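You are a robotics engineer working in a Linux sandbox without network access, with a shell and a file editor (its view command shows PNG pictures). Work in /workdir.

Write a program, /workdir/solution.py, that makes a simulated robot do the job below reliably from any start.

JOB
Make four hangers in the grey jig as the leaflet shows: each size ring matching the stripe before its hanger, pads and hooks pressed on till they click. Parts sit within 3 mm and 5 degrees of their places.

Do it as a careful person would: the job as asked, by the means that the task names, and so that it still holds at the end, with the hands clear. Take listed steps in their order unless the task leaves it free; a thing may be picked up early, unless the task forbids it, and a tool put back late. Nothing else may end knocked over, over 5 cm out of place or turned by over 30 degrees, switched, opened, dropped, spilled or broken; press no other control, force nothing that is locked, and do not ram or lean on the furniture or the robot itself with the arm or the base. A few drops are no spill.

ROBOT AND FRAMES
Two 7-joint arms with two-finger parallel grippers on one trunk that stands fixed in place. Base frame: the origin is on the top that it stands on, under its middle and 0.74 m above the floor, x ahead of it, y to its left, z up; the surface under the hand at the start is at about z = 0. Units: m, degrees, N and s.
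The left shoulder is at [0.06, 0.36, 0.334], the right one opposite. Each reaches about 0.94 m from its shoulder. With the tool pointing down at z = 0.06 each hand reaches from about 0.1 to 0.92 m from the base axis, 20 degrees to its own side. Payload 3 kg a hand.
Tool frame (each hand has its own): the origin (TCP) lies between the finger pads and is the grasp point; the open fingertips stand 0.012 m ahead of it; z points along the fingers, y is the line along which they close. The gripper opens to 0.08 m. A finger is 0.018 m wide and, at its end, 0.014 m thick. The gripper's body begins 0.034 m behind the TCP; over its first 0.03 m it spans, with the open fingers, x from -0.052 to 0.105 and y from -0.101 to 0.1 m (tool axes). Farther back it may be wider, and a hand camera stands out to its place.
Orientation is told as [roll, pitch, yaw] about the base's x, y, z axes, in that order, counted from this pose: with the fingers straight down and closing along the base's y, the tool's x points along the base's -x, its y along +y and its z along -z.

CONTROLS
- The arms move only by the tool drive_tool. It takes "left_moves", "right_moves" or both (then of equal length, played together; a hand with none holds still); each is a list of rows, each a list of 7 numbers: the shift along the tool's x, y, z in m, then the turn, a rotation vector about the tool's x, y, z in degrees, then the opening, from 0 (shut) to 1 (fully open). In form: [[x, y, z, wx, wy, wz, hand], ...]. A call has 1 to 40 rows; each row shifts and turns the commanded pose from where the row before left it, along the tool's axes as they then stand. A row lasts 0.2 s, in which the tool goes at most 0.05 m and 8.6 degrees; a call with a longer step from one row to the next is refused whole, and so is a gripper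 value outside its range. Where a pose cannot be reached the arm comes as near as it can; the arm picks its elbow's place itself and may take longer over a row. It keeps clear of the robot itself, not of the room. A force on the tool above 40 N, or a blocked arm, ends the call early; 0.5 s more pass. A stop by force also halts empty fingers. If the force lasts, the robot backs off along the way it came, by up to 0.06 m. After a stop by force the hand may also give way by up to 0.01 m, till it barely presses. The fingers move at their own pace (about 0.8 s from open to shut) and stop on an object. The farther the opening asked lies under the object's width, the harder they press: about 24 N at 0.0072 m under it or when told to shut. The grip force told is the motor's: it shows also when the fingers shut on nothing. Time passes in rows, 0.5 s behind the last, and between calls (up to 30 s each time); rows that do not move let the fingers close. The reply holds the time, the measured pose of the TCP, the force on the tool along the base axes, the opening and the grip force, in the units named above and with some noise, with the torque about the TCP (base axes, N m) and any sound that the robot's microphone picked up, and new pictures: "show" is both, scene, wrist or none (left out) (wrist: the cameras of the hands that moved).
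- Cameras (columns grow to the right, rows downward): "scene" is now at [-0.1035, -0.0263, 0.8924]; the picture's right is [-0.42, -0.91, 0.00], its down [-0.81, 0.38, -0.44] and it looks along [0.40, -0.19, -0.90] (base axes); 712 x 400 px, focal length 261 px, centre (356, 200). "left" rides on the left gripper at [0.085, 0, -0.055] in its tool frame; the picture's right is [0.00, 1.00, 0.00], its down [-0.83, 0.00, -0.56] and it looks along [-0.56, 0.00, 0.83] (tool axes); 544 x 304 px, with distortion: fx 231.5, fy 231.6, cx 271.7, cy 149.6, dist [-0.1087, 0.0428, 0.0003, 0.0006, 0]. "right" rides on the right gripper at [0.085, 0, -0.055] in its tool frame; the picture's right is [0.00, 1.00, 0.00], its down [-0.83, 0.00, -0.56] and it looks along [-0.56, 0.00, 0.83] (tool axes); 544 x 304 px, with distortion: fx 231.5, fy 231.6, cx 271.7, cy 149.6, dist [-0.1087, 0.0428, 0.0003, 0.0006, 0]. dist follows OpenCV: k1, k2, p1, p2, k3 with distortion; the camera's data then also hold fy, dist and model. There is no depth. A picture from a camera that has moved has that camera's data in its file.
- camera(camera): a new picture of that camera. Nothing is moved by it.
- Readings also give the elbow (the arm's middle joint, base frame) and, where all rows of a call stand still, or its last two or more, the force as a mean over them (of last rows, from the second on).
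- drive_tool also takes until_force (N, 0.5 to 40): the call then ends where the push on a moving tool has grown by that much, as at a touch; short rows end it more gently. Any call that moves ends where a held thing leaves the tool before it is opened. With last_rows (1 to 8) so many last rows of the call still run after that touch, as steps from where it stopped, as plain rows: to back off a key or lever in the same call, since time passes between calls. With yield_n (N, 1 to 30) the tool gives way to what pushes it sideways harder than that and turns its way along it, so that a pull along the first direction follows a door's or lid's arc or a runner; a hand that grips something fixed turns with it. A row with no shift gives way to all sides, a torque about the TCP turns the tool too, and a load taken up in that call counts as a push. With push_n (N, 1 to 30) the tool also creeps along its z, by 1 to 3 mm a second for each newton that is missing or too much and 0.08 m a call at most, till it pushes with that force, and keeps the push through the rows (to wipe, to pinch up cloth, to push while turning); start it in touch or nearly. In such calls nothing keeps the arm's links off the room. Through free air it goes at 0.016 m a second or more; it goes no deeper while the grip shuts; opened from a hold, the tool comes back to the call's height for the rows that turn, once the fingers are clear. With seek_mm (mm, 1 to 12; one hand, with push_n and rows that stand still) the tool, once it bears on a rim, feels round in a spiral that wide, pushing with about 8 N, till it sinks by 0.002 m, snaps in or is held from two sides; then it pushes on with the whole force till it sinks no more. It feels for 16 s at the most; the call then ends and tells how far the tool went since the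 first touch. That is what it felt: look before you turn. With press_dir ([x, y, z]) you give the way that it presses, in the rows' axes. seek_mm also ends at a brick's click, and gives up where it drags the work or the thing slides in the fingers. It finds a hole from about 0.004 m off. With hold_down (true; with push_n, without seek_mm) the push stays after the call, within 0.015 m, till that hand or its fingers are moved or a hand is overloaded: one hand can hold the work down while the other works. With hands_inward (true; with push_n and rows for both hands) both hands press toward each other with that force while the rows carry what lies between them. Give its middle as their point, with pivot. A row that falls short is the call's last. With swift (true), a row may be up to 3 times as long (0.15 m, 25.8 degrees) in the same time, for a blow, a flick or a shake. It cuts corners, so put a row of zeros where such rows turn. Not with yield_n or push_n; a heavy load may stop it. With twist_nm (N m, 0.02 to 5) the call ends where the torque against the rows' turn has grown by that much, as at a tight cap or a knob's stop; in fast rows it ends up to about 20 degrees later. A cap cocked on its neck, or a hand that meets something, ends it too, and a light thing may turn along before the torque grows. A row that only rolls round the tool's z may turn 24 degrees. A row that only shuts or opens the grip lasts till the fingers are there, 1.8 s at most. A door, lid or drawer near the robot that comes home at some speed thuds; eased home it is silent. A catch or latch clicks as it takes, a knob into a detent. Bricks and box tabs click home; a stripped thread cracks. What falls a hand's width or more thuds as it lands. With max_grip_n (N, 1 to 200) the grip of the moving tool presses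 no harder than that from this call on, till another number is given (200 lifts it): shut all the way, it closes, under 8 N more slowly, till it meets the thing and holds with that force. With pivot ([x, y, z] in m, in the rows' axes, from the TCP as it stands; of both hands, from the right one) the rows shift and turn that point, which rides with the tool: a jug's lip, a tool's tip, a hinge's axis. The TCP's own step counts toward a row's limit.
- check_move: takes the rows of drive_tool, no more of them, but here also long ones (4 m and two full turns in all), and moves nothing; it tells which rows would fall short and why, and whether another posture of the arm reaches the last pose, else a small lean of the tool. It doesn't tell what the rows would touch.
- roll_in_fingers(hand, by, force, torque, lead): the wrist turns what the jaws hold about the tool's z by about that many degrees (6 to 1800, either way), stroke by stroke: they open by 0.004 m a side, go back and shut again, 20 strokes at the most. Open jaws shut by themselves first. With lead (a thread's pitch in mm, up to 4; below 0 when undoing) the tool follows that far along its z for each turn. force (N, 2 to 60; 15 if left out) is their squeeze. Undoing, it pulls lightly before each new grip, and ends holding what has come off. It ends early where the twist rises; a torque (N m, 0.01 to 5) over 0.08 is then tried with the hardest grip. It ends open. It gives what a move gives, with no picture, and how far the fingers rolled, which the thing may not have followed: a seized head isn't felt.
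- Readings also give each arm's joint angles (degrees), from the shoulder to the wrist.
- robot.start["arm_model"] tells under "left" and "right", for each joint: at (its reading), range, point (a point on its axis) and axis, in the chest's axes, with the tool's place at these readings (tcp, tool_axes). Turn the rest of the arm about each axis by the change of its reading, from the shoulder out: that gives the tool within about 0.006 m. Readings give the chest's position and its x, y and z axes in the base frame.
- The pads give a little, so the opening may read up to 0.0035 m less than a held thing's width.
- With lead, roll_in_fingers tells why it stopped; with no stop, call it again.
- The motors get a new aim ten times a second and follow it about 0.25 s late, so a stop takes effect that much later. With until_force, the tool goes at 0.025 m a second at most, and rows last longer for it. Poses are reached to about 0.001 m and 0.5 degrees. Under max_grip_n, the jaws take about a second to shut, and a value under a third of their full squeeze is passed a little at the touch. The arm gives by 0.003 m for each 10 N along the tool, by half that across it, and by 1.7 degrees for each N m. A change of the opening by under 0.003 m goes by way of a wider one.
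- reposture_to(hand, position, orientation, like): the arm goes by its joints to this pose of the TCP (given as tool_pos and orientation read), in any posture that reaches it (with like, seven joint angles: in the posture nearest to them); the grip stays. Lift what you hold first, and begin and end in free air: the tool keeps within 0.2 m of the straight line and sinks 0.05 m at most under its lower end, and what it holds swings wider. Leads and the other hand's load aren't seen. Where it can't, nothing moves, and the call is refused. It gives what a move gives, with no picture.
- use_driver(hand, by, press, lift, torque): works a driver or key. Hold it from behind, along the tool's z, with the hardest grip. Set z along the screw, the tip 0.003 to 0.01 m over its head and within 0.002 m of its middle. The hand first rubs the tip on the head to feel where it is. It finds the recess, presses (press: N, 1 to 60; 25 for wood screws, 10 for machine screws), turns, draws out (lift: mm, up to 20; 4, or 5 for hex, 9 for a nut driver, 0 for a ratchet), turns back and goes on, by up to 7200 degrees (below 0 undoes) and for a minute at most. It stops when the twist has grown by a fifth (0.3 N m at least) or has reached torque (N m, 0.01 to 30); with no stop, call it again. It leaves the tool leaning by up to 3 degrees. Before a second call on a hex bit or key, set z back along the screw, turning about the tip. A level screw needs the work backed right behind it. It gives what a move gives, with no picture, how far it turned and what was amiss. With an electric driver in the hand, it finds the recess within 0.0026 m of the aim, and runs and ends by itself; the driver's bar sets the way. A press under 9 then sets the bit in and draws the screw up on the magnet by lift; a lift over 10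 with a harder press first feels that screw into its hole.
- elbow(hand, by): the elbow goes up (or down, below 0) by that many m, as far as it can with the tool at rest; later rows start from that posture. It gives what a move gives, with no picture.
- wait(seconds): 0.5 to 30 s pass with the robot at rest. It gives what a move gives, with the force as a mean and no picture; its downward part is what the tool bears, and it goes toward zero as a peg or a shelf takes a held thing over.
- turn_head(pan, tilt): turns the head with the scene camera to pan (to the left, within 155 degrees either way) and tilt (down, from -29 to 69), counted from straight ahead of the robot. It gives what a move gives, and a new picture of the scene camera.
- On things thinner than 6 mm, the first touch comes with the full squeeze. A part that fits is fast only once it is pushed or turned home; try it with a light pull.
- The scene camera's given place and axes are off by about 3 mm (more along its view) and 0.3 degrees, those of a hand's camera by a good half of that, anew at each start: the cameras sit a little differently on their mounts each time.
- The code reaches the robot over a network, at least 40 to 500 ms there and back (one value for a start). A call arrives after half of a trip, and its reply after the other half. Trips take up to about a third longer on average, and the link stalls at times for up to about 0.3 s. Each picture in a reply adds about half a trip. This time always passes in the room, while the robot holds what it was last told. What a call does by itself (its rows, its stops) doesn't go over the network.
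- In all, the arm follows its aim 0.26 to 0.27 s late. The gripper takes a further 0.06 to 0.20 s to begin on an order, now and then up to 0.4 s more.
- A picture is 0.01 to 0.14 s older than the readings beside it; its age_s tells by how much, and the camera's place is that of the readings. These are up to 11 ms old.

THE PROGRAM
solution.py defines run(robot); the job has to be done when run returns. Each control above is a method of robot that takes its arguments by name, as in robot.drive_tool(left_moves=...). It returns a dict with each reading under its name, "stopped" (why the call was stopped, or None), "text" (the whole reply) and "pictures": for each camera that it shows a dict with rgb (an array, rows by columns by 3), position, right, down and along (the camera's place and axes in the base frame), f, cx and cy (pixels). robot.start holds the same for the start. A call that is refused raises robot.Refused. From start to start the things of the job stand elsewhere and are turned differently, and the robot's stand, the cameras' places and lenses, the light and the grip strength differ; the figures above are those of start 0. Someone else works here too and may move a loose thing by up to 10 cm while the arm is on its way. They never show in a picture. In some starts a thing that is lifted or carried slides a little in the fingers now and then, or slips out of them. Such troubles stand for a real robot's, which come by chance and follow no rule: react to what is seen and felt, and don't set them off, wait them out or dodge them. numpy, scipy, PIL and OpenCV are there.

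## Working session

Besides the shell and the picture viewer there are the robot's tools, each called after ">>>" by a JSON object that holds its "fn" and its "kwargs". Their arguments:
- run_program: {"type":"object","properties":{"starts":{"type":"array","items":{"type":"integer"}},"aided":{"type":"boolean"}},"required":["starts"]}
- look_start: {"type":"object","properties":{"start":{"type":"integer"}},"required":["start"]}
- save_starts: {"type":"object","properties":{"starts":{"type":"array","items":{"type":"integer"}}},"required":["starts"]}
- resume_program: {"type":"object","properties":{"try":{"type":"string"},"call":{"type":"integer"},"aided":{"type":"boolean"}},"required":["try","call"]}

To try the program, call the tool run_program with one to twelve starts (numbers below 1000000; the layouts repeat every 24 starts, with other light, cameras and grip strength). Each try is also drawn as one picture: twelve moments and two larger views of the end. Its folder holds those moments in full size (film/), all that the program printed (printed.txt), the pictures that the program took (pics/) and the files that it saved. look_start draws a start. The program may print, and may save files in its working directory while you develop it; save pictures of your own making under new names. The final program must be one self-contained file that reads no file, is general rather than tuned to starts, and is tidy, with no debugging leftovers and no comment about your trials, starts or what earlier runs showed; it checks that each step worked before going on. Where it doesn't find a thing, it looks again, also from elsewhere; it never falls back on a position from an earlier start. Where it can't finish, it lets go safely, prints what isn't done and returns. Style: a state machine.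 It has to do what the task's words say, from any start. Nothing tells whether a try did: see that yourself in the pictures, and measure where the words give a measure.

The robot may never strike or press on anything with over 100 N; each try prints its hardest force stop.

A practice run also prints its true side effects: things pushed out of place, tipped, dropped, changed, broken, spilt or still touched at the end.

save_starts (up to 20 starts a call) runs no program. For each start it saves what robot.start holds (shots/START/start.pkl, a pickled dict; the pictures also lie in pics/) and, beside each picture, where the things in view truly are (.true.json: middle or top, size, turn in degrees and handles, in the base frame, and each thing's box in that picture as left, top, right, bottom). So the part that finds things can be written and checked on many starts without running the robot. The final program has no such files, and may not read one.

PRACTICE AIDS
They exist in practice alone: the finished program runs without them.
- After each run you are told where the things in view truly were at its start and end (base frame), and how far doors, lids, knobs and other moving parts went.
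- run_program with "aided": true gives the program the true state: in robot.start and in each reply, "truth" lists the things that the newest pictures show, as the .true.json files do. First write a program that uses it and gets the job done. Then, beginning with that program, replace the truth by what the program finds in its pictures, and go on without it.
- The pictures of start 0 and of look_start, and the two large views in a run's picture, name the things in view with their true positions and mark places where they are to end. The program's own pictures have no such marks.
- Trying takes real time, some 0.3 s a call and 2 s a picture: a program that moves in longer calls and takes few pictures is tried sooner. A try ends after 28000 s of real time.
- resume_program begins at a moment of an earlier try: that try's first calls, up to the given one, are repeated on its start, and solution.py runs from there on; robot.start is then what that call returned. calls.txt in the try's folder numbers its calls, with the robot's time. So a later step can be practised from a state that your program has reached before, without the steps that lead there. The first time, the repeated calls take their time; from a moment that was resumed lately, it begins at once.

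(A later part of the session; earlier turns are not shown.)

```bash
cd /workdir && cat dev/r8.py dev/r9.py dev/drop.py; cat dev/rec.py dev/main.py; cat src/c_shapes.py
```

```text
from r4 import *
TRUE={120:(.047,.075,.028),121:(-.047,-.073,.021),125:(-.049,.084,.032),127:(-.01,.073,.021),129:(-.049,.079,.034),130:(.002,.078,.027),134:(.051,-.117,.043),138:(.06,.14,.03)}
def unexplained(view,world):
    known=view.outline(world.parts)
    for shape in (JIG,STRIPES):
        ends=shape.edge[:,None]+(shape.tangent*shape.length[:,None])[:,None]*[[-.5],[.5]]
        cv2.polylines(known,np.int32(16*view.project(to_world(world.jig.frame,ends))),False,1,shift=4)
    rest=copy.copy(view); rest.free=view.free*(1-cv2.dilate(known,np.ones((5,5),np.uint8))); return rest
def case(r,kind='pad'):
    n=drop_n(r,kind); S=states(r); i=[i for i,s in enumerate(S) if s[0]>=n and s[1]=='inspect'][0]
    j=job_of(S[i][2]); V=[view_at(r,p,j) for p in pics(r) if S[i][0]<p<=S[i+1][0]]
    k=[k for k,s in enumerate(S) if s[0]>=n and s[1]=='search']
    W=None
    if k: j2=job_of(S[k[0]][2]); W=(j2,[view_at(r,p,j2) for p in pics(r) if S[k[0]][0]<p<=S[k[0]+1][0]])
    return j,V,W
if __name__=='__main__':
  ims=[]
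  for r in runs('042'):
    j,V,W=case(r); w=j.world.without(j.part); c=to_world(w.jig.frame,TRUE[int(r[9:])])
    for v in V[:4]:
        u=unexplained(v,w)
        logs=np.log(cv2.GaussianBlur(np.float32(v.rgb),(0,0),1)+30); dx,dy=cv2.Sobel(logs,-1,1,0),cv2.Sobel(logs,-1,0,1)
        e=cv2.Canny(np.int16(1000*dx),np.int16(1000*dy),100,250,L2gradient=True)*u.free
        im=v.rgb.copy(); im[u.free==0]//=3; im[e>0]=(255,255,0); u.rgb=im
        ims.append(crop(u,c,size=.17,px=160,text=r[9:]))
  sheet(ims,8)
from r8 import *
@lru_cache(maxsize=None)
def contours(kind,count):
    shape=SHAPES[kind]; directions=outlines(kind)[0]; tables=[]
    sharp=(shape.face_a*shape.face_b).sum(1)<.65; outward=unit(shape.face_a+shape.face_b)
    for d in directions:
        a,b=shape.face_a@d>0,shape.face_b@d>0
        rim=((a!=b)|a&sharp)&np.isinf(shape.entry(10*d,shape.edge+.3*MM*outward+1.5*MM*d)[0]*np.where(shape.entry(10*d,shape.edge+.3*MM*outward+1.5*MM*d)[0]>=1,np.inf,1))
        across=np.cross(shape.tangent[rim],d); run=np.cumsum(norm(across)*shape.length[rim])
        ch=np.searchsorted(run,(np.arange(count)+.5)/count*run[-1]); tables.append((shape.edge[rim][ch],unit(across)[ch]))
    return directions,np.array(tables,np.float32)
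SH=float(os.environ.get('SH',1.4))
@lru_cache(maxsize=8)
def nearness(view,reach):
    logs=np.log(cv2.GaussianBlur(np.float32(view.rgb),(0,0),1)+30)
    dx,dy=cv2.Sobel(logs,-1,1,0),cv2.Sobel(logs,-1,0,1)
    sharp=np.hypot(dx,dy).sum(2)>SH*np.hypot(*(cv2.GaussianBlur(d,(0,0),2.5) for d in(dx,dy))).sum(2)
    plain=cv2.Canny(np.int16(1000*dx),np.int16(1000*dy),100,250,L2gradient=True)*view.free*sharp==0
    doubled=np.arctan2(2*(dx*dy).sum(2),(dx*dx-dy*dy).sum(2))
    distances=(cv2.distanceTransform(np.uint8(plain|(np.cos(doubled-k*np.pi/4)<.85)),cv2.DIST_L2,3) for k in range(8))
    maps=(np.exp(-(d/reach)**2) for d in distances)
    return np.vstack([np.int16(1000*(near-.7*cv2.blur(near,(61,61)))*view.free) for near in maps])
@in_batches
def scores_of(frames,kind,views,reach,count):
    directions,tables=contours(kind,count); scores=0
    for view in views:
        seen,height=(inverse(view.frame)@frames).astype(np.float32),len(view.rgb)
        table=tables[(np.einsum("ni,nij->nj",seen[:,:3,3],seen[:,:3,:3])@np.float32(directions.T)).argmin(1)]
        points=np.concatenate([table[:,0],table[:,0]-.002*table[:,1]],axis=1)
        pixels=view.pixels(*np.moveaxis(seen[:,:3,:3]@points.transpose(0,2,1)+seen[:,:3,3:],1,0))
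        rim,inner=np.split(pixels,2,axis=1)
        direction=np.round(np.arctan2(*(rim-inner).T[::-1]).T*8/np.pi)%8
        rim[...,1]=np.clip(rim[...,1],0,height-1)+direction*height
        scores+=sample(nearness(view,reach),rim).mean(1)
    return scores/len(views)/1000
def fallen(kind,place,reach,views,N=10):
    random,shape=np.random.default_rng(0),SHAPES[kind]; frames=[]
    for _ in range(N):
        batch=np.tile(np.eye(4),(10000,1,1)); batch[:,:3,:3]=Rotation.random(10000,random_state=random).as_matrix()
        batch[:,:3,3]=place+random.uniform(-reach,reach,(10000,3))-batch[:,:3,:3]@shape.middle
        batch[:,2,3]=random.uniform(.004,.024,10000)-(batch[:,2,:3]@shape.corners.T).min(1)
        frames.extend(batch[np.argsort(-scores_of(batch,kind,views,5,24))[:100]])
    frames=np.array(frames); scores=scores_of(frames,kind,views,5,48)
    for keep,size in ((800,4),(400,3),(200,2.5),(100,2),(50,1.5),(30,1.2)):
        parents=frames[np.argsort(-scores)[:keep]]
        brood=scatter(np.repeat(parents,30,0),shape.middle,.5*size*MM,np.degrees(.7*size*MM/shape.radius),random); brood[::30]=parents
        scores=scores_of(brood,kind,views,size,48).reshape(-1,30)
        frames,scores=brood[30*np.arange(len(parents))+scores.argmax(1)],scores.max(1)
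    o=np.argsort(-scores)[:10]; return frames[o],scores[o]
if __name__=='__main__':
  ims=[]
  for r in runs('042'):
    j,V,W=case(r); w=j.world.without(j.part); c=to_world(w.jig.frame,TRUE[int(r[9:])]); t=time.time()
    U=[unexplained(v,w) for v in V]; F,s=fallen('pad',j.part.middle,.06,U); G=[]
    for f,k in zip(F,s):
        g=Thing('pad',SHAPES['pad'],f); scr=w.screens(g.middle); fit(g,U,scr,reaches=(3,2,1.5,1)); G.append((edge_support(g,U,scr,True),k,g))
    e,k,g=max(G,key=lambda x:x[0]); scr=w.screens(g.middle)
    print(r,f'err {norm(g.middle-c)*1e3:.1f} score {k:.2f} best {s[0]:.2f} sup {e:.2f} cert {certainty(g,U,scr):.2f} unmasked {certainty(g,V,scr):.2f} tilt {g.tilt:.0f} {time.time()-t:.0f}s',flush=True)
    ims+=[crop(v,g.middle,[g],size=.09,px=160,text=r[9:],screens=scr) for v in V[:4]]
  sheet(ims,8)

# practice only: lets one pad, one ring and one hook go above the jig, to try the recovery
MOST_SETBACKS=50
_carry=Job.carry; _done=set(); _plan={}
def carry(self):
    a,p=self.arm,self.part
    if not _plan:
        _plan['rng']=g=np.random.default_rng(int(abs(self.world.jig.frame[1,3])*1e7)); _plan.update(pad=g.integers(1,8),ring=g.integers(1,5),hook=g.integers(1,5))
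    if p.kind!='body' and p.kind not in _done and self.placing.seat and len(self.due_seats)<=_plan[p.kind]:
        a.travel(self.placing.posture); g=_plan['rng']
        here=to_local(self.world.jig.frame,a.tool[:3,3])
        for _ in range(20):
            to=np.array([np.clip(here[0]+g.uniform(-.05,.05),-.07,.07),np.clip(here[1]+g.uniform(-.09,.09),-.08,.08),here[2]+.01])
            f=[shifted(a.tool,to-here)]; path=a.kinematics.follow(a.joints,f)
            if path is not None and a.is_clear(path):
                a.glide(f); a.set_fingers(a.width+.012); a.stay(3); a.set_fingers(0); _done.add(p.kind); print('DROP',p.kind,end=' '); self.robot.note('DROP',p.kind,to)
                break
    return _carry(self)
Job.carry=carry


import pickle, time as _time
class Rec:
    """dev only: records pictures with readings"""
    def __init__(s,robot):
        s._r=robot; s.start=robot.start; s.Refused=robot.Refused; s.n=0; s.last=robot.start; s.t0=_time.time(); s.c0=_time.process_time()
        if 'arm_model' not in s.start:
            s.start=dict(robot.wait(seconds=.5)); s.start['pictures']={}
            rng=[[-164,164],[-99,99],[-164,164],[6,174],[-164,164],[-33,179],[-209,119]]
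            s.start['arm_model']={h:{'point':[[.06,y,0]],'range':rng} for h,y in(('left',.36),('right',-.36))}
        s.log=open('log.txt','w')
    def __getattr__(s,name):
        f=getattr(s._r,name)
        def call(**k):
            s.n+=1
            try: r=f(**k)
            except s.Refused as e:
                print(s.n,name,'REFUSED',e,k.get('hand'),np.round(k.get('like',[])).astype(int).tolist(),file=s.log,flush=True); raise
            if 'left_width' in r: s.last={a:b for a,b in r.items() if a not in('pictures','truth','text')}
            for c,p in (r.get('pictures') or {}).items():
                d={a:b for a,b in p.items() if a!='rgb'}; d['png']=cv2.imencode('.png',np.asarray(p['rgb']))[1]; d['truth']=r.get('truth'); d['read']=s.last; d['cam']=c
                pickle.dump(d,open(f'p{s.n:04d}.pkl','wb'))
            h=k.get('hand') or k.get('camera') or ('left' if 'left_moves' in k else 'right')
            ex={a:b for a,b in r.items() if not a.startswith(('left_','right_','chest','head ','time','text','stopped','pictures','truth','stops','every')) and 'allow' not in a}
            o={a:b for a,b in k.items() if a not in('left_moves','right_moves','hand','position','orientation','like','camera','press_dir')}
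            print(s.n,name[:5],h[0],o or '',*[r.get(a,'') for a in('time_s',h+'_tool_pos',h+'_orientation',h+'_wrist_force',h+'_width')],(r.get('stopped') or '')[:110],ex or '',(f"off{abs(np.subtract(k['like'],r[h+'_joint angles'])).max():.0f} "+str(np.round(r[h+'_joint angles']).astype(int).tolist())) if name=='reposture_to' else '',file=s.log,flush=True)
            s.reply=r
            if r.get('pictures'): s.truth=r.get('truth')
            return r
        return call
    def note(s,*a): print('#',*a,file=s.log,flush=True)


# ---- dev only
import io, traceback, base64, zlib
np.set_printoptions(precision=4,suppress=True,linewidth=200)
def _named(): 
    G=globals(); d={k:v for k,v in G.items() if isinstance(v,Shape)}; d.update(SHAPES); d.update({k:v for k,v in G.items() if isinstance(v,type) and k in('Thing','Seat','Grasp','Approach','World','Arm','Kinematics','Lens','Job','Shape','Stroke')}); return d
def freeze(job):
    ids={id(v):k for k,v in _named().items()}; ids[id(job.robot)]='robot'
    class P(pickle.Pickler):
        def persistent_id(s,o): return 'view' if isinstance(o,View) else ids.get(id(o))
    b=io.BytesIO(); P(b).dump(job); return zlib.compress(b.getvalue())
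def thaw(data,robot):
    N=_named(); N['robot']=robot; N['view']=None
    class U(pickle.Unpickler):
        def persistent_load(s,k): return N[k]
    j=U(io.BytesIO(zlib.decompress(data))).load()
    j.world.__dict__.setdefault('kit',Counter(KIT))
    for s in j.seats:
        if 'name' in s.__dict__: s.kind=s.name[0]; s.colour=[q.name[1] for q in j.seats if q.name[0]=='ring' and q.label[-1]==s.label[-1]][0]
    return j
def _truth(robot,part):
    T=[t for t in getattr(robot,'truth',None) or [] if t['name'].endswith(part.kind)]
    if not T: return ''
    t=min(T,key=lambda t:norm(part.middle-t['centre'])); return f"TRUE d{((t['centre']-part.middle)*1000).round(1)} yaw{t['yaw']:.0f} tilt{t['tilt']}"
def _desc(p): return f"{p.colour}{p.kind}{p.middle.round(3)} yaw{heading(p.frame[:,0]):.0f} tilt{p.tilt:.0f} c{p.certainty:.2f}" if p else ''
STATES='find_station survey search choose inspect plan_sweep plan_lift_out plan pick lift sweep check_jig carry insert set_down release check_sweeps replan recover final_check finish check_hold'.split()
def _wrap(name):
    f=getattr(Job,name)
    def g(self,*a,**k):
        r=self.robot
        if not hasattr(r,'note'): return f(self,*a,**k)
        if name in('insert','sweep'): r.camera(camera=self.arm.side)
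        if name=='choose' and STOP_AT and self.due_seats and self.due_seats[0].kind==STOP_AT:
            for p in self.world.parts:
                if norm(self.world.off_columns(p.middle))<.2: self.close_view(p,[]); print(_desc(p),_truth(r,p))
            return self.finish
        r.states.append((r.n,name,freeze(self))); c=_time.process_time()
        try: out=f(self,*a,**k)
        except Trouble as e:
            r.note('TROUBLE',name,e,_desc(self.part),self.part and _truth(r,self.part)); print(f'[{r.n}]',end=' '); raise
        ex=''
        if name in('plan','plan_sweep','replan','plan_lift_out') and out.__name__ in('pick','carry'):
            ex=f"{self.arm.side} w{self.grasp.width*1000:.0f} open{self.picking.opening*1000:.0f} rough{self.grasp.rough} lean{[round(angle_between(x.frames[0][:3,2],-Z)) for x in(self.picking,self.placing)]} -> {self.placing.seat.label if self.placing.seat else 'STAGE'} {self.goal[:3,3].round(3)}"
            if not self.placing.seat: print(f'[{r.n}] sweep {self.placing.stroke.part.kind}' if self.placing.stroke else f'[{r.n}] stage {self.part.kind} t{self.part.tilt:.0f}',end=' ')
        if name in('survey','search'): ex=f"missing {[k for k in KIT if self.world.missing(k)]}"
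        r.note(name,'>',getattr(out,'__name__',out),f'cpu{_time.process_time()-c:.1f}',_desc(self.part),_truth(r,self.part) if self.part and name in('inspect','check_hold','release','verify') else '',ex)
        if name=='choose': pickle.dump(r.states,open('states.pkl','wb'))
        return out
    g.__name__=name; setattr(Job,name,g)
for _n in STATES:
    if hasattr(Job,_n): _wrap(_n)
RESUME=None
STOP_AT=None
def run(robot):
    cv2.setNumThreads(1)
    robot=Rec(robot); robot.states=[]
    try:
        if RESUME:
            job=thaw(base64.b64decode(RESUME[1]),robot); robot.n=RESUME[2]+1
            for a in job.arms: a.read(robot.start)
            job.run(getattr(job,RESUME[0]))
        else:
            job=Job(robot); job.run(job.find_station)
    except Exception: print(traceback.format_exc()[-900:])
    pickle.dump(robot.states,open('states.pkl','wb'))
    print('calls',robot.n,'real',round(_time.time()-robot.t0),'cpu',round(_time.process_time()-robot.c0))
MOST_SETBACKS=25
_print=print
def print(*a,**k):
    if a and isinstance(a[0],str) and a[0].startswith('Setback in '): return _print(a[0][11:].replace('the ','')[:60],end=' ')
    if a and isinstance(a[0],str) and a[0].startswith('Not done'): return _print(a[0].replace(' of hanger ',''))
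    _print(*a,**k)
# ------------------------------------------------------------------------- the kit, the station and the hand (mm)

def mirrored(outlines):
    return [[(side * x, z) for x, z in outline] for outline in outlines for side in (-1, 1)]


BODY_OUTLINES = [[(0, 34), (30, 30), (30, 56), (14, 62), (0, 62)],
                 [(30, 30), (60, 15), (60, 42.4), (40, 52.2), (30, 56)],
                 [(60, 15), (78.5, 8), (78.5, 33), (60, 42.4)],
                 [(78.5, 8), (100, 0), (121.5, 0), (121.5, 28), (78.5, 28)],
                 [(121.5, 0), (128, 0), (130, 4), (130, 20), (126, 30), (122, 32), (121.5, 28)]]
HOOK_WIRE = [(0, 21), (0, 27.2), (14.2, 40.8), (16.9, 48.5), (15.8, 56.1), (11.3, 62.8), (4.8, 66.5), (-2.7, 67),
             (-9.5, 64.3), (-14.7, 58.8), (-17, 51.4), (-16, 44.3)]
PAD_TOP = np.vstack([box((-20, 20), (-10.3, 10.3), (10,)), box((-20, 20), (-10, 10), (17,))])
RIB_PITCH = 6
RING_RIM = lathe([(11, 0), (11, 12), (4.6, 0), (4.6, 12)], 24).reshape(4, 24, 3)

SHAPES = {
    "body": Shape([slab(outline, 6) for outline in mirrored(BODY_OUTLINES)]
                  + [lathe([(4, 61), (4, 85), (3.4, 86)], 12)], 4),
    "pad": Shape([PAD_TOP] + [box((-20, 20), (7.3 * side, 10.3 * side), (0, 10)) for side in (-1, 1)], 2.5),
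    "ring": Shape([RING_RIM[:, np.arange(k, k + 3) % 24].reshape(-1, 3) for k in range(0, 24, 2)], 2.5),
    "hook": Shape([lathe([(7.8, 0), (7.8, 17), (4, 22)], 16)] + wire(HOOK_WIRE, 2.7), 2.5),
}
PART_BALLS = {
    "body": np.array([(x, 0, 50 - 0.33 * abs(x), 24) for x in range(-120, 121, 24)] + [(0, 0, 74, 14)]) * MM,
    "pad": np.array([(-10, 0, 9, 17), (10, 0, 9, 17)]) * MM,
    "ring": np.array([(0, 0, 6, 13)]) * MM,
    "hook": np.array([(0, 0, 12, 15), (0, 0, 50, 22)]) * MM,
}

# Places on a body. A hook in its place lies in the body's plane, its tip to the left as on the leaflet.
PAD_SEATS = [pose((x, 0, 0.018)) for x in (-0.1, 0.1)]
RING_SEAT = pose((0, 0, 0.062))
HOOK_SEAT = pose((0, 0, 0.074))
ACROSS = turn(Z, -90)

# The jig's frame lies on the table under its middle; x runs from each stripe to its slot.
SLOT_X = (np.arange(4) - 1.5) * 0.056
STRIPE_X = SLOT_X - 0.016
STRIPE_Z = 0.0124
STRIPES = Shape([box((-7, 7), (-50, 50), (-0.1, 0)) + (x, 0, STRIPE_Z) for x in STRIPE_X], 5)
JIG_SLOTS = [pose((x, 0, 0.012), ACROSS) for x in SLOT_X]
JIG_BLOCKS = [(-104, -90.5), (-77.5, -34.5), (-21.5, 21.5), (34.5, 77.5), (90.5, 104)]
JIG = Shape([box((-108, 108), (-140, 140), (0, 12))]
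            + [box(xs, (95 * side, 131 * side), (12, 22)) for xs in JIG_BLOCKS for side in (-1, 1)]
            + [box((-104, 104), (131 * side, 139 * side), (12, 22)) for side in (-1, 1)], 8)

BOARD_TOP = 0.008
RACK_SLOTS = [pose((x, 0, BOARD_TOP), ACROSS) for x in (-0.043, 0.001, 0.045, 0.089)]
RACK_BLOCKS = [(-63, -51), (-36, -7), (8, 37), (52, 81), (96, 109)]
RACK = Shape([box((-125, 125), (-140, 140), (0, 8))]
             + [box(xs, (95 * side, 132 * side), (8, 16)) for xs in RACK_BLOCKS for side in (-1, 1)]
             + [box((-63, 109), (132 * side, 138 * side), (8, 16)) for side in (-1, 1)], 8)
BOARD = Shape([box((-110, 110), (-140, 140), (0, 8))]
              + [lathe([(6, 8), (6, 20)], 8) + (0.068, y, 0) for y in (-0.102, -0.034, 0.034, 0.102)], 8)

# The table top and the room round it, in the jig's frame.
TABLE_SPAN = np.array([(-0.385, -0.6), (0.16, 0.6)])
TABLE = Shape([box((-900, 900), (-1300, 1300), (-200, 0))], 500)
CLUTTER = Shape([box((-385, 165), (-600, 600), (0, 90))], 500)
LEAFLET = Shape([slab([(158, 0), (307, 262), (370, 262), (370, 0)], 235)], 10)
BOXES = Shape([box((160, 365), (237 * side, 602 * side), (0, 60)) for side in (-1, 1)], 8)
CLOTHES = Shape([slab([(172, 60), (221, 125), (360, 125), (360, 60)], 172) + (0, 0.42 * side, 0) for side in (-1, 1)]
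                + [box((159, 172), (237 * side, 602 * side), (56, 60)) for side in (-1, 1)], 8)
WALLS = Shape([box((360, 600), (-1300, 1300), (0, 1500)), box((-900, 600), (-1300, -1150), (0, 1500))], 500)
SHELF = Shape([slab([(115, 715), (370, 585), (370, 1300), (115, 1300)], 1300)], 500)
RAIL = Shape([box((30, 125), (615, 1300), (0, 850))], 500)

# The robot's fixed parts: the head's post, and an arm's column with the room that a held part and a hand leave it.
POST = Shape([lathe([(52, 0), (52, 48), (40, 72)], 12), box((-110, 82), (-26, 26), (68, 116))]
             + wire([(-20, 100), (-150, 950)], 32), 8)
COLUMN = Shape([np.vstack([lathe([(74, 0), (74, 25), (60, 140)], 12), box((-155, -30), (-90, 90), (0, 25))]),
                lathe([(58, 140), (58, 333)], 12)], 10)
COLUMN_GUARD = Shape([lathe([(99.2, 30), (99.2, 160)], 64)], 20)
KEEP_OUT = Shape([lathe([(106, 45), (106, 333)], 32)], 40)

# The robot insists on this much extra room round its arms.
SELF_ROOM = 0.024

FINGERTIP = box((-9, 9), (0,), (12,))
PALM = [np.vstack([box((-15, 15), (-98, 98), (-34,)), box((-22, 22), (-104, 104), (-48, -125))]),
        box((-31, 31), (-50, 50), (-105, -50)),
        box((-53, -31), (-20, 20), (-84, -48)),
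        slab([(75, -64), (95, -51), (109, -71), (89, -85)], 14),
        slab([(30, -100), (30, -89), (82, -70), (85, -80)], 8),
        lathe([(46, -180), (46, -105)], 10)]


@lru_cache(maxsize=None)
def hand_shape(opening_mm, with_palm=True):
    half = opening_mm / 2
    fingers = []
    for side in (-1, 1):
        fingers.append(box((-9, 9), (side * half, side * (half + 14)), (-6, 12)))
        fingers.append(np.vstack([box((-9, 9), (side * (half + 8), side * (half + 14)), (-6,)),
                                  box((-11, 11), (side * (half + 8), side * (half + 27)), (-22, -34))]))
    return Shape(fingers + (PALM if with_palm else []), 6)


def hand_at(frame, opening, with_palm=True):
    return Thing("hand", hand_shape(round(opening / MM), with_palm), frame)


# The hand camera's place and axes (right, down, along) in the tool's frame.
CAMERA_MOUNT = pose((0.0851, 0, -0.0556), np.column_stack([Y, turn(Y, -34.2) @ -X, turn(Y, -34.2) @ Z]))
```

```bash
cd /workdir && cat dev/r4.py dev/ed.py; ls dev; grep -n "class Shape" -A75 src/b_geom.py; grep -l bodycases dev/*.py; nproc
```

```text
from off import *
def drop_n(r,kind):
    n=0
    for l in log(r):
        if l[:1].isdigit(): n=int(l.split()[0])
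        if l.startswith('# DROP '+kind): return n
if __name__=='__main__':
  ims=[]
  for r in runs('042'):
    n=drop_n(r,'pad'); j=job_at(r,n+5); P=[p for p in pics(r) if p>n]; jig=j.world.jig
    T=None
    for p in P[:60]:
        d=pickle.load(open(f'/workdir/runs/{r}/p{p:04d}.pkl','rb'))
        for t in d['truth'] or []:
            if t['name'].endswith('pad') and T is None and not any(norm(q.middle-t['centre'])<.006 for q in j.world.parts if q is not j.part) and not any(norm(s.frame[:3,3]+.009*Z-t['centre'])<.004 for s in j.seats): T=t;pp=p
    if T is None: print(r,'not seen'); continue
    c=np.array(T['centre']); print(r,n,pp,to_local(jig.frame,c).round(3),T['yaw'],T['tilt'],'dropped at',to_local(jig.frame,j.part.middle).round(3))
    V=[view_at(r,p,j) for p in P[:24]]; V=best_views(c,V,j.world.screens(c,j.part),5)
    row=[crop(v,c,size=.13,px=230,text=f'{r[9:]} {v.n}') for v in V]; ims+=row+[row[0]*0]*(5-len(row))
  sheet(ims,5)
def sub(p,a,b):
    import glob
    p=glob.glob('/workdir/src/'+p+'*')[0] if len(p)==1 else '/workdir/'+p
    s=open(p).read(); assert s.count(a)==1,(p,s.count(a),a); open(p,'w').write(s.replace(a,b))
def block(p,a,b,new):
    """replaces from a up to (not including) b"""
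    import glob
    p=glob.glob('/workdir/src/'+p+'*')[0] if len(p)==1 else '/workdir/'+p
    s=open(p).read(); i=s.index(a); k=s.index(b,i) if b else len(s); old=s[i:k]; open(p,'w').write(s[:i]+new+s[k:]); return old
a1.py
a10.py
a2.py
a3.py
a4.py
a5.py
a6.py
a7.py
a8.py
a9.py
b1.py
b2.py
b3.py
b4.py
bodycases.pkl
bodyworlds.pkl
c1.py
c2.py
c3.py
c4.py
c5.py
c6.py
c7.py
c8.py
collect.py
core.py
cp.py
data.py
drop.py
e1.py
e10.py
e2.py
e3.py
e4.py
e5.py
e6.py
e7.py
e8.py
e9.py
ed.py
full.py
full_old.py
hd.py
ih0.pkl
ih1.pkl
ins.py
k1.py
k2.py
k3.py
k4.py
k5.py
lg.py
lib0.py
lib1.py
lint.py
m.py
main.py
mock.py
o0
o0.txt
o1
o1.txt
off.py
p1.py
p10.py
p2.py
p3.py
p4.py
p5.py
p6.py
p7.py
p8.py
p9.py
q1.py
q10.py
q11.py
q12.py
q13.py
q14.py
q15.py
q16.py
q17.py
q18.py
q19.py
q2.py
q20.py
q21.py
q22.py
q23.py
q24.py
q25.py
q3.py
q30.py
q31.py
q32.py
q33.py
q34.py
q35.py
q36.py
q37.py
q38.py
q4.py
q5.py
q6.py
q7.py
q8.py
q9.py
r1.py
r2.py
r3.py
r4.py
r5.py
r6.py
r7.py
r8.py
r9.py
rec.py
res.py
t1.py
t10.py
t11.py
t12.py
t13.py
t14.py
t15.py
t16.py
t17.py
t18.py
t19.py
t2.py
t3.py
t4.py
t5.py
t6.py
t7.py
t8.py
t9.py
top.py
v1.py
verify.py
why.py
x.py
x_probe.py
94:class Shape:
95-    """A union of convex pieces, with points along their edges for fitting and for clearance checks."""
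96-
97-    def __init__(self, pieces, spacing):
98-        self.pieces = pieces
99-        hulls = [ConvexHull(piece) for piece in pieces]
100-        planes = [np.unique(hull.equations.round(7), axis=0) for hull in hulls]
101-        self.planes = np.vstack(planes)
102-        self.first_plane = np.cumsum([0] + [len(p) for p in planes[:-1]])
103-        samples = np.array([sample for hull in hulls for sample in self._edge_samples(hull, spacing * MM)])
104-        self.edge, stretch, self.face_a, self.face_b = self._without_seams(samples).transpose(1, 0, 2)
105-        self.tangent, self.length = unit(stretch), norm(stretch)
106-        self.corners = np.vstack(pieces)
107-        points = np.vstack([self.corners, samples[:, 0]])
108-        points = points[self.distance(points) > -0.5 * MM]
109-        self.points = points[np.unique(np.round(points / (0.5 * spacing * MM)), axis=0, return_index=True)[1]]
110-        self.middle = (self.corners.min(0) + self.corners.max(0)) / 2
111-        self.half = self.corners.max(0) - self.middle
112-        self.radius = norm(self.corners - self.middle).max()
113-
114-    @staticmethod
115-    def _edge_samples(hull, spacing):
116-        normals = hull.equations[:, :3]
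117-        for i, neighbours in enumerate(hull.neighbors):
118-            for corner, j in enumerate(neighbours):
119-                if j > i and normals[i] @ normals[j] < 0.9999:
120-                    start, end = hull.points[np.delete(hull.simplices[i], corner)]
121-                    count = max(1, round(norm(end - start) / spacing))
122-                    for part in (np.arange(count) + 0.5) / count:
123-                        yield start + part * (end - start), (end - start) / count, normals[i], normals[j]
124-
125-    def _without_seams(self, samples):
126-        """Keeps edges between two open faces. Where two pieces meet at an angle, their open faces make one edge."""
127-        place, _, face_a, face_b = samples.transpose(1, 0, 2)
128-        beside = (place - 0.5 * MM * unit(np.cross(np.cross(face, other), face)) + 0.1 * MM * face
129-                  for face, other in ((face_a, face_b), (face_b, face_a)))
130-        open_a, open_b = (self.distance(points) > 0 for points in beside)
131-        halves = samples[open_a != open_b]
132-        halves[:, 2] = np.where(open_a[:, None], face_a, face_b)[open_a != open_b]
133-        i, j = np.nonzero(np.triu(norm(halves[:, None, 0] - halves[:, 0]) < 1e-6, 1))
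134-        joined = np.concatenate([halves[i, :3], halves[j, 2:3]], axis=1)
135-        return np.vstack([samples[open_a & open_b], joined[norm(joined[:, 2] - joined[:, 3]) > 0.01]])
136-
137-    def distance(self, points):
138-        """A lower bound of the distance of points in the shape's own frame; negative inside."""
139-        heights = points @ self.planes[:, :3].T + self.planes[:, 3]
140-        return np.maximum.reduceat(heights, self.first_plane, axis=-1).min(-1)
141-
142-    def entry(self, eye, points):
143-        """How far along each line from the eye (0) to a point (1) it enters the shape, and by which plane."""
144-        height = self.planes[:, :3] @ eye + self.planes[:, 3]
145-        slope = (points - eye) @ self.planes[:, :3].T + 1e-12
146-        crossing = -height / slope
147-        entering = np.where(slope < 0, crossing, -np.inf)
148-        enter = np.maximum.reduceat(entering, self.first_plane, axis=1)
149-        leave = np.minimum.reduceat(np.where(slope > 0, crossing, np.inf), self.first_plane, axis=1)
150-        first = np.where((enter < leave) & (leave > 0), enter, np.inf).min(1)
151-        return first, (entering == first[:, None]).argmax(1)
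152-
153-
154-@dataclass(eq=False)
155-class Thing:
156-    """A shape at a pose. The margin is the room that the robot leaves round it."""
157-    kind: str
158-    shape: Shape
159-    frame: np.ndarray
160-    margin: float = 0.002
161-    colour: str = ""
162-    certainty: float = 0.0
163-    fitted: bool = False
164-
165-    @property
166-    def name(self):
167-        return self.kind, self.colour
168-
169-    @property
dev/q5.py
dev/q6.py
dev/q7.py
dev/q8.py
2
```

```bash
cd /workdir && cat dev/off.py dev/q8.py; sed -n 165,210p src/b_geom.py
```

```text
from full import *
import glob,os,sys,time,re
np.set_printoptions(precision=3,suppress=True,linewidth=190)
cv2.setNumThreads(1)
class Fake:
    class Refused(Exception): pass
    def __init__(s): s.swings=[]
    def reposture_to(s,hand,position,orientation,like):
        a=s.arms[hand]; s.swings.append((a,a.joints.copy(),np.array(like),a.other.joints.copy()))
        return {'stopped':None,hand+'_tool_pos':position,hand+'_orientation':orientation,hand+'_joint angles':like,hand+'_width':a.width,hand+'_wrist_force':[0,0,0]}
def states(run): return pickle.load(open(f'/workdir/runs/{run}/states.pkl','rb'))
def job_of(data):
    r=Fake(); j=thaw(data,r); r.arms={a.side:a for a in j.arms}; j.__dict__.setdefault('swept',[]); j.world.__dict__.setdefault('reserved',[]); return j
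def job_at(run,n,name=None):
    k,nm,d=[s for s in states(run) if s[0]<=n and (name is None or s[1]==name)][-1]; j=job_of(d); j.n=k; return j
def log(run): return open(f'/workdir/runs/{run}/log.txt').read().split('\n')
def view_at(run,n,job):
    d=pickle.load(open(f'/workdir/runs/{run}/p{n:04d}.pkl','rb')); d['rgb']=cv2.imdecode(d['png'],1); c=d['cam']
    v=View(d,job.robot.arms[c].lens if c!='scene' else Lens()); v.d=d; v.side=c; v.n=n
    if c!='scene': v.tool=v.told@inverse(CAMERA_MOUNT); v.blockers.append(hand_at(v.tool,d['read'][c+'_width'],False))
    return v
def pics(run): return [int(f[-8:-4]) for f in sorted(glob.glob(f'/workdir/runs/{run}/p[0-9]*.pkl'))]
def true_of(v,kind,p,within=.03):
    T=[t for t in v.d['truth'] or [] if t['name'].endswith(kind) and norm(p-t['centre'])<within]
    return min(T,key=lambda t:norm(p-t['centre'])) if T else None
def crop(v,p,things=(),size=.11,px=240,text='',screens=()):
    c=v.project(np.array(p,float)); r=size/2*v.focus[0]/max(to_local(v.frame,p)[2],.03); s=px/(2*r)
    im=cv2.warpAffine(v.rgb[:,:,::-1],np.array([[s,0,px/2-s*c[0]],[0,s,px/2-s*c[1]]]),(px,px),flags=cv2.INTER_CUBIC)
    im=(255*(np.clip(im,0,255)/max(np.percentile(im,99),1)).clip(0,1)**.7).astype(np.uint8).copy()
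    for t in things:
        e=visible_edges(v,t,[k for k in screens if k is not t])
        for q,o in zip((e.pixels-c)*s+px/2,e.outer):
            if 0<=q[0]<px-1 and 0<=q[1]<px-1: im[int(q[1]+.5),int(q[0]+.5)]=(0,255,0) if o else (255,0,255)
    cv2.putText(im,text,(2,11),0,.38,(0,255,255)); return im
def sheet(ims,cols,out='/workdir/v/a.png'):
    ims=list(ims)
    while len(ims)%cols: ims.append(ims[0]*0)
    cv2.imwrite(out,np.vstack([np.hstack(ims[i:i+cols]) for i in range(0,len(ims),cols)]))
def runs(prefix): return sorted((os.path.basename(r) for r in glob.glob(f'/workdir/runs/{prefix}_*')),key=lambda r:int(r.split('start')[1]))
from off import *
if not os.path.exists('bodyworlds.pkl'):
  W=[]
  for run,k,d,ps,tg,U in pickle.load(open('bodycases.pkl','rb')):
    j=job_of(d); V=[view_at(run,p,j) for p in ps]; w=j.world
    update_parts(w,V,j.part.middle)
    if run.startswith('022'):
        new=leaflet_seats(w.jig.frame,list(HUES))
        for a,b in zip(new,j.seats): a.part=b.part
        j.seats=new
    for c in tg:
        for p in w.parts:
            if p.kind=='body' and norm(p.middle-c)<.004: j.part=p; W.append((run,k,freeze(j)))
  pickle.dump(W,open('bodyworlds.pkl','wb'))
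if __name__=='__main__':
 for run,k,d in pickle.load(open('bodyworlds.pkl','rb'))[int(sys.argv[1])::2]:
    j=job_of(d); p=j.part; t=time.process_time(); j.tried_grasps=[]; j.setbacks=[]
    for a in j.arms: a.barred=[]
    try:
        o=j.plan().__name__
        if o=='pick': o=f"{j.arm.side} w{j.grasp.width*1000:.0f} lean{[round(angle_between(x.frames[0][:3,2],-Z)) for x in(j.picking,j.placing)]} {j.placing.seat.label if j.placing.seat else ('STAGE',j.goal[:3,3],round(angle_between(j.goal[:3,2],Z)))}"
        else: o+=' '+j.part.kind
    except Trouble as e: o='NONE'
    print(run[2:],k,p.middle,f'yaw{heading(p.frame[:,0]):.0f} t{p.tilt:.0f}',o,f'{time.process_time()-t:.0f}s',flush=True)
    @property
    def name(self):
        return self.kind, self.colour

    @property
    def middle(self):
        return to_world(self.frame, self.shape.middle)

    @property
    def top(self):
        return np.r_[self.middle[:2], to_world(self.frame, self.shape.corners)[:, 2].max()]

    @property
    def bottom(self):
        return to_world(self.frame, self.shape.corners)[:, 2].min()

    @property
    def tilt(self):
        return angle_between(self.frame[:3, 2], Z)

    def distance(self, points):
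        return self.shape.distance(to_local(self.frame, points))

    def hides(self, eye, points):
        return self.shape.entry(to_local(self.frame, eye), to_local(self.frame, points))[0] < 1

    def gap(self, other):
        """The room between two things; exact only where it is small."""
        least = max(0.02, other.margin + 0.01)
        apart = max(other.distance(self.middle) - self.shape.radius, self.distance(other.middle) - other.shape.radius)
        if apart > least:
            return apart
        for a, b in ((self, other), (other, self)):
            points = to_world(inverse(b.frame) @ a.frame, a.shape.points)
            near = points[norm(points - b.shape.middle) < b.shape.radius + max(least, 0)]
            if len(near):
                least = min(least, b.shape.distance(near).min())
        return least

    def overlaps(self, other):
        """Whether the two share so much room that they cannot both be there."""
        return (norm(self.middle - other.middle) < self.shape.radius + other.shape.radius
                and max(np.mean(b.distance(to_world(a.frame, a.shape.points[::3])) < MM)
                        for a, b in ((self, other), (other, self))) > 0.2)
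```

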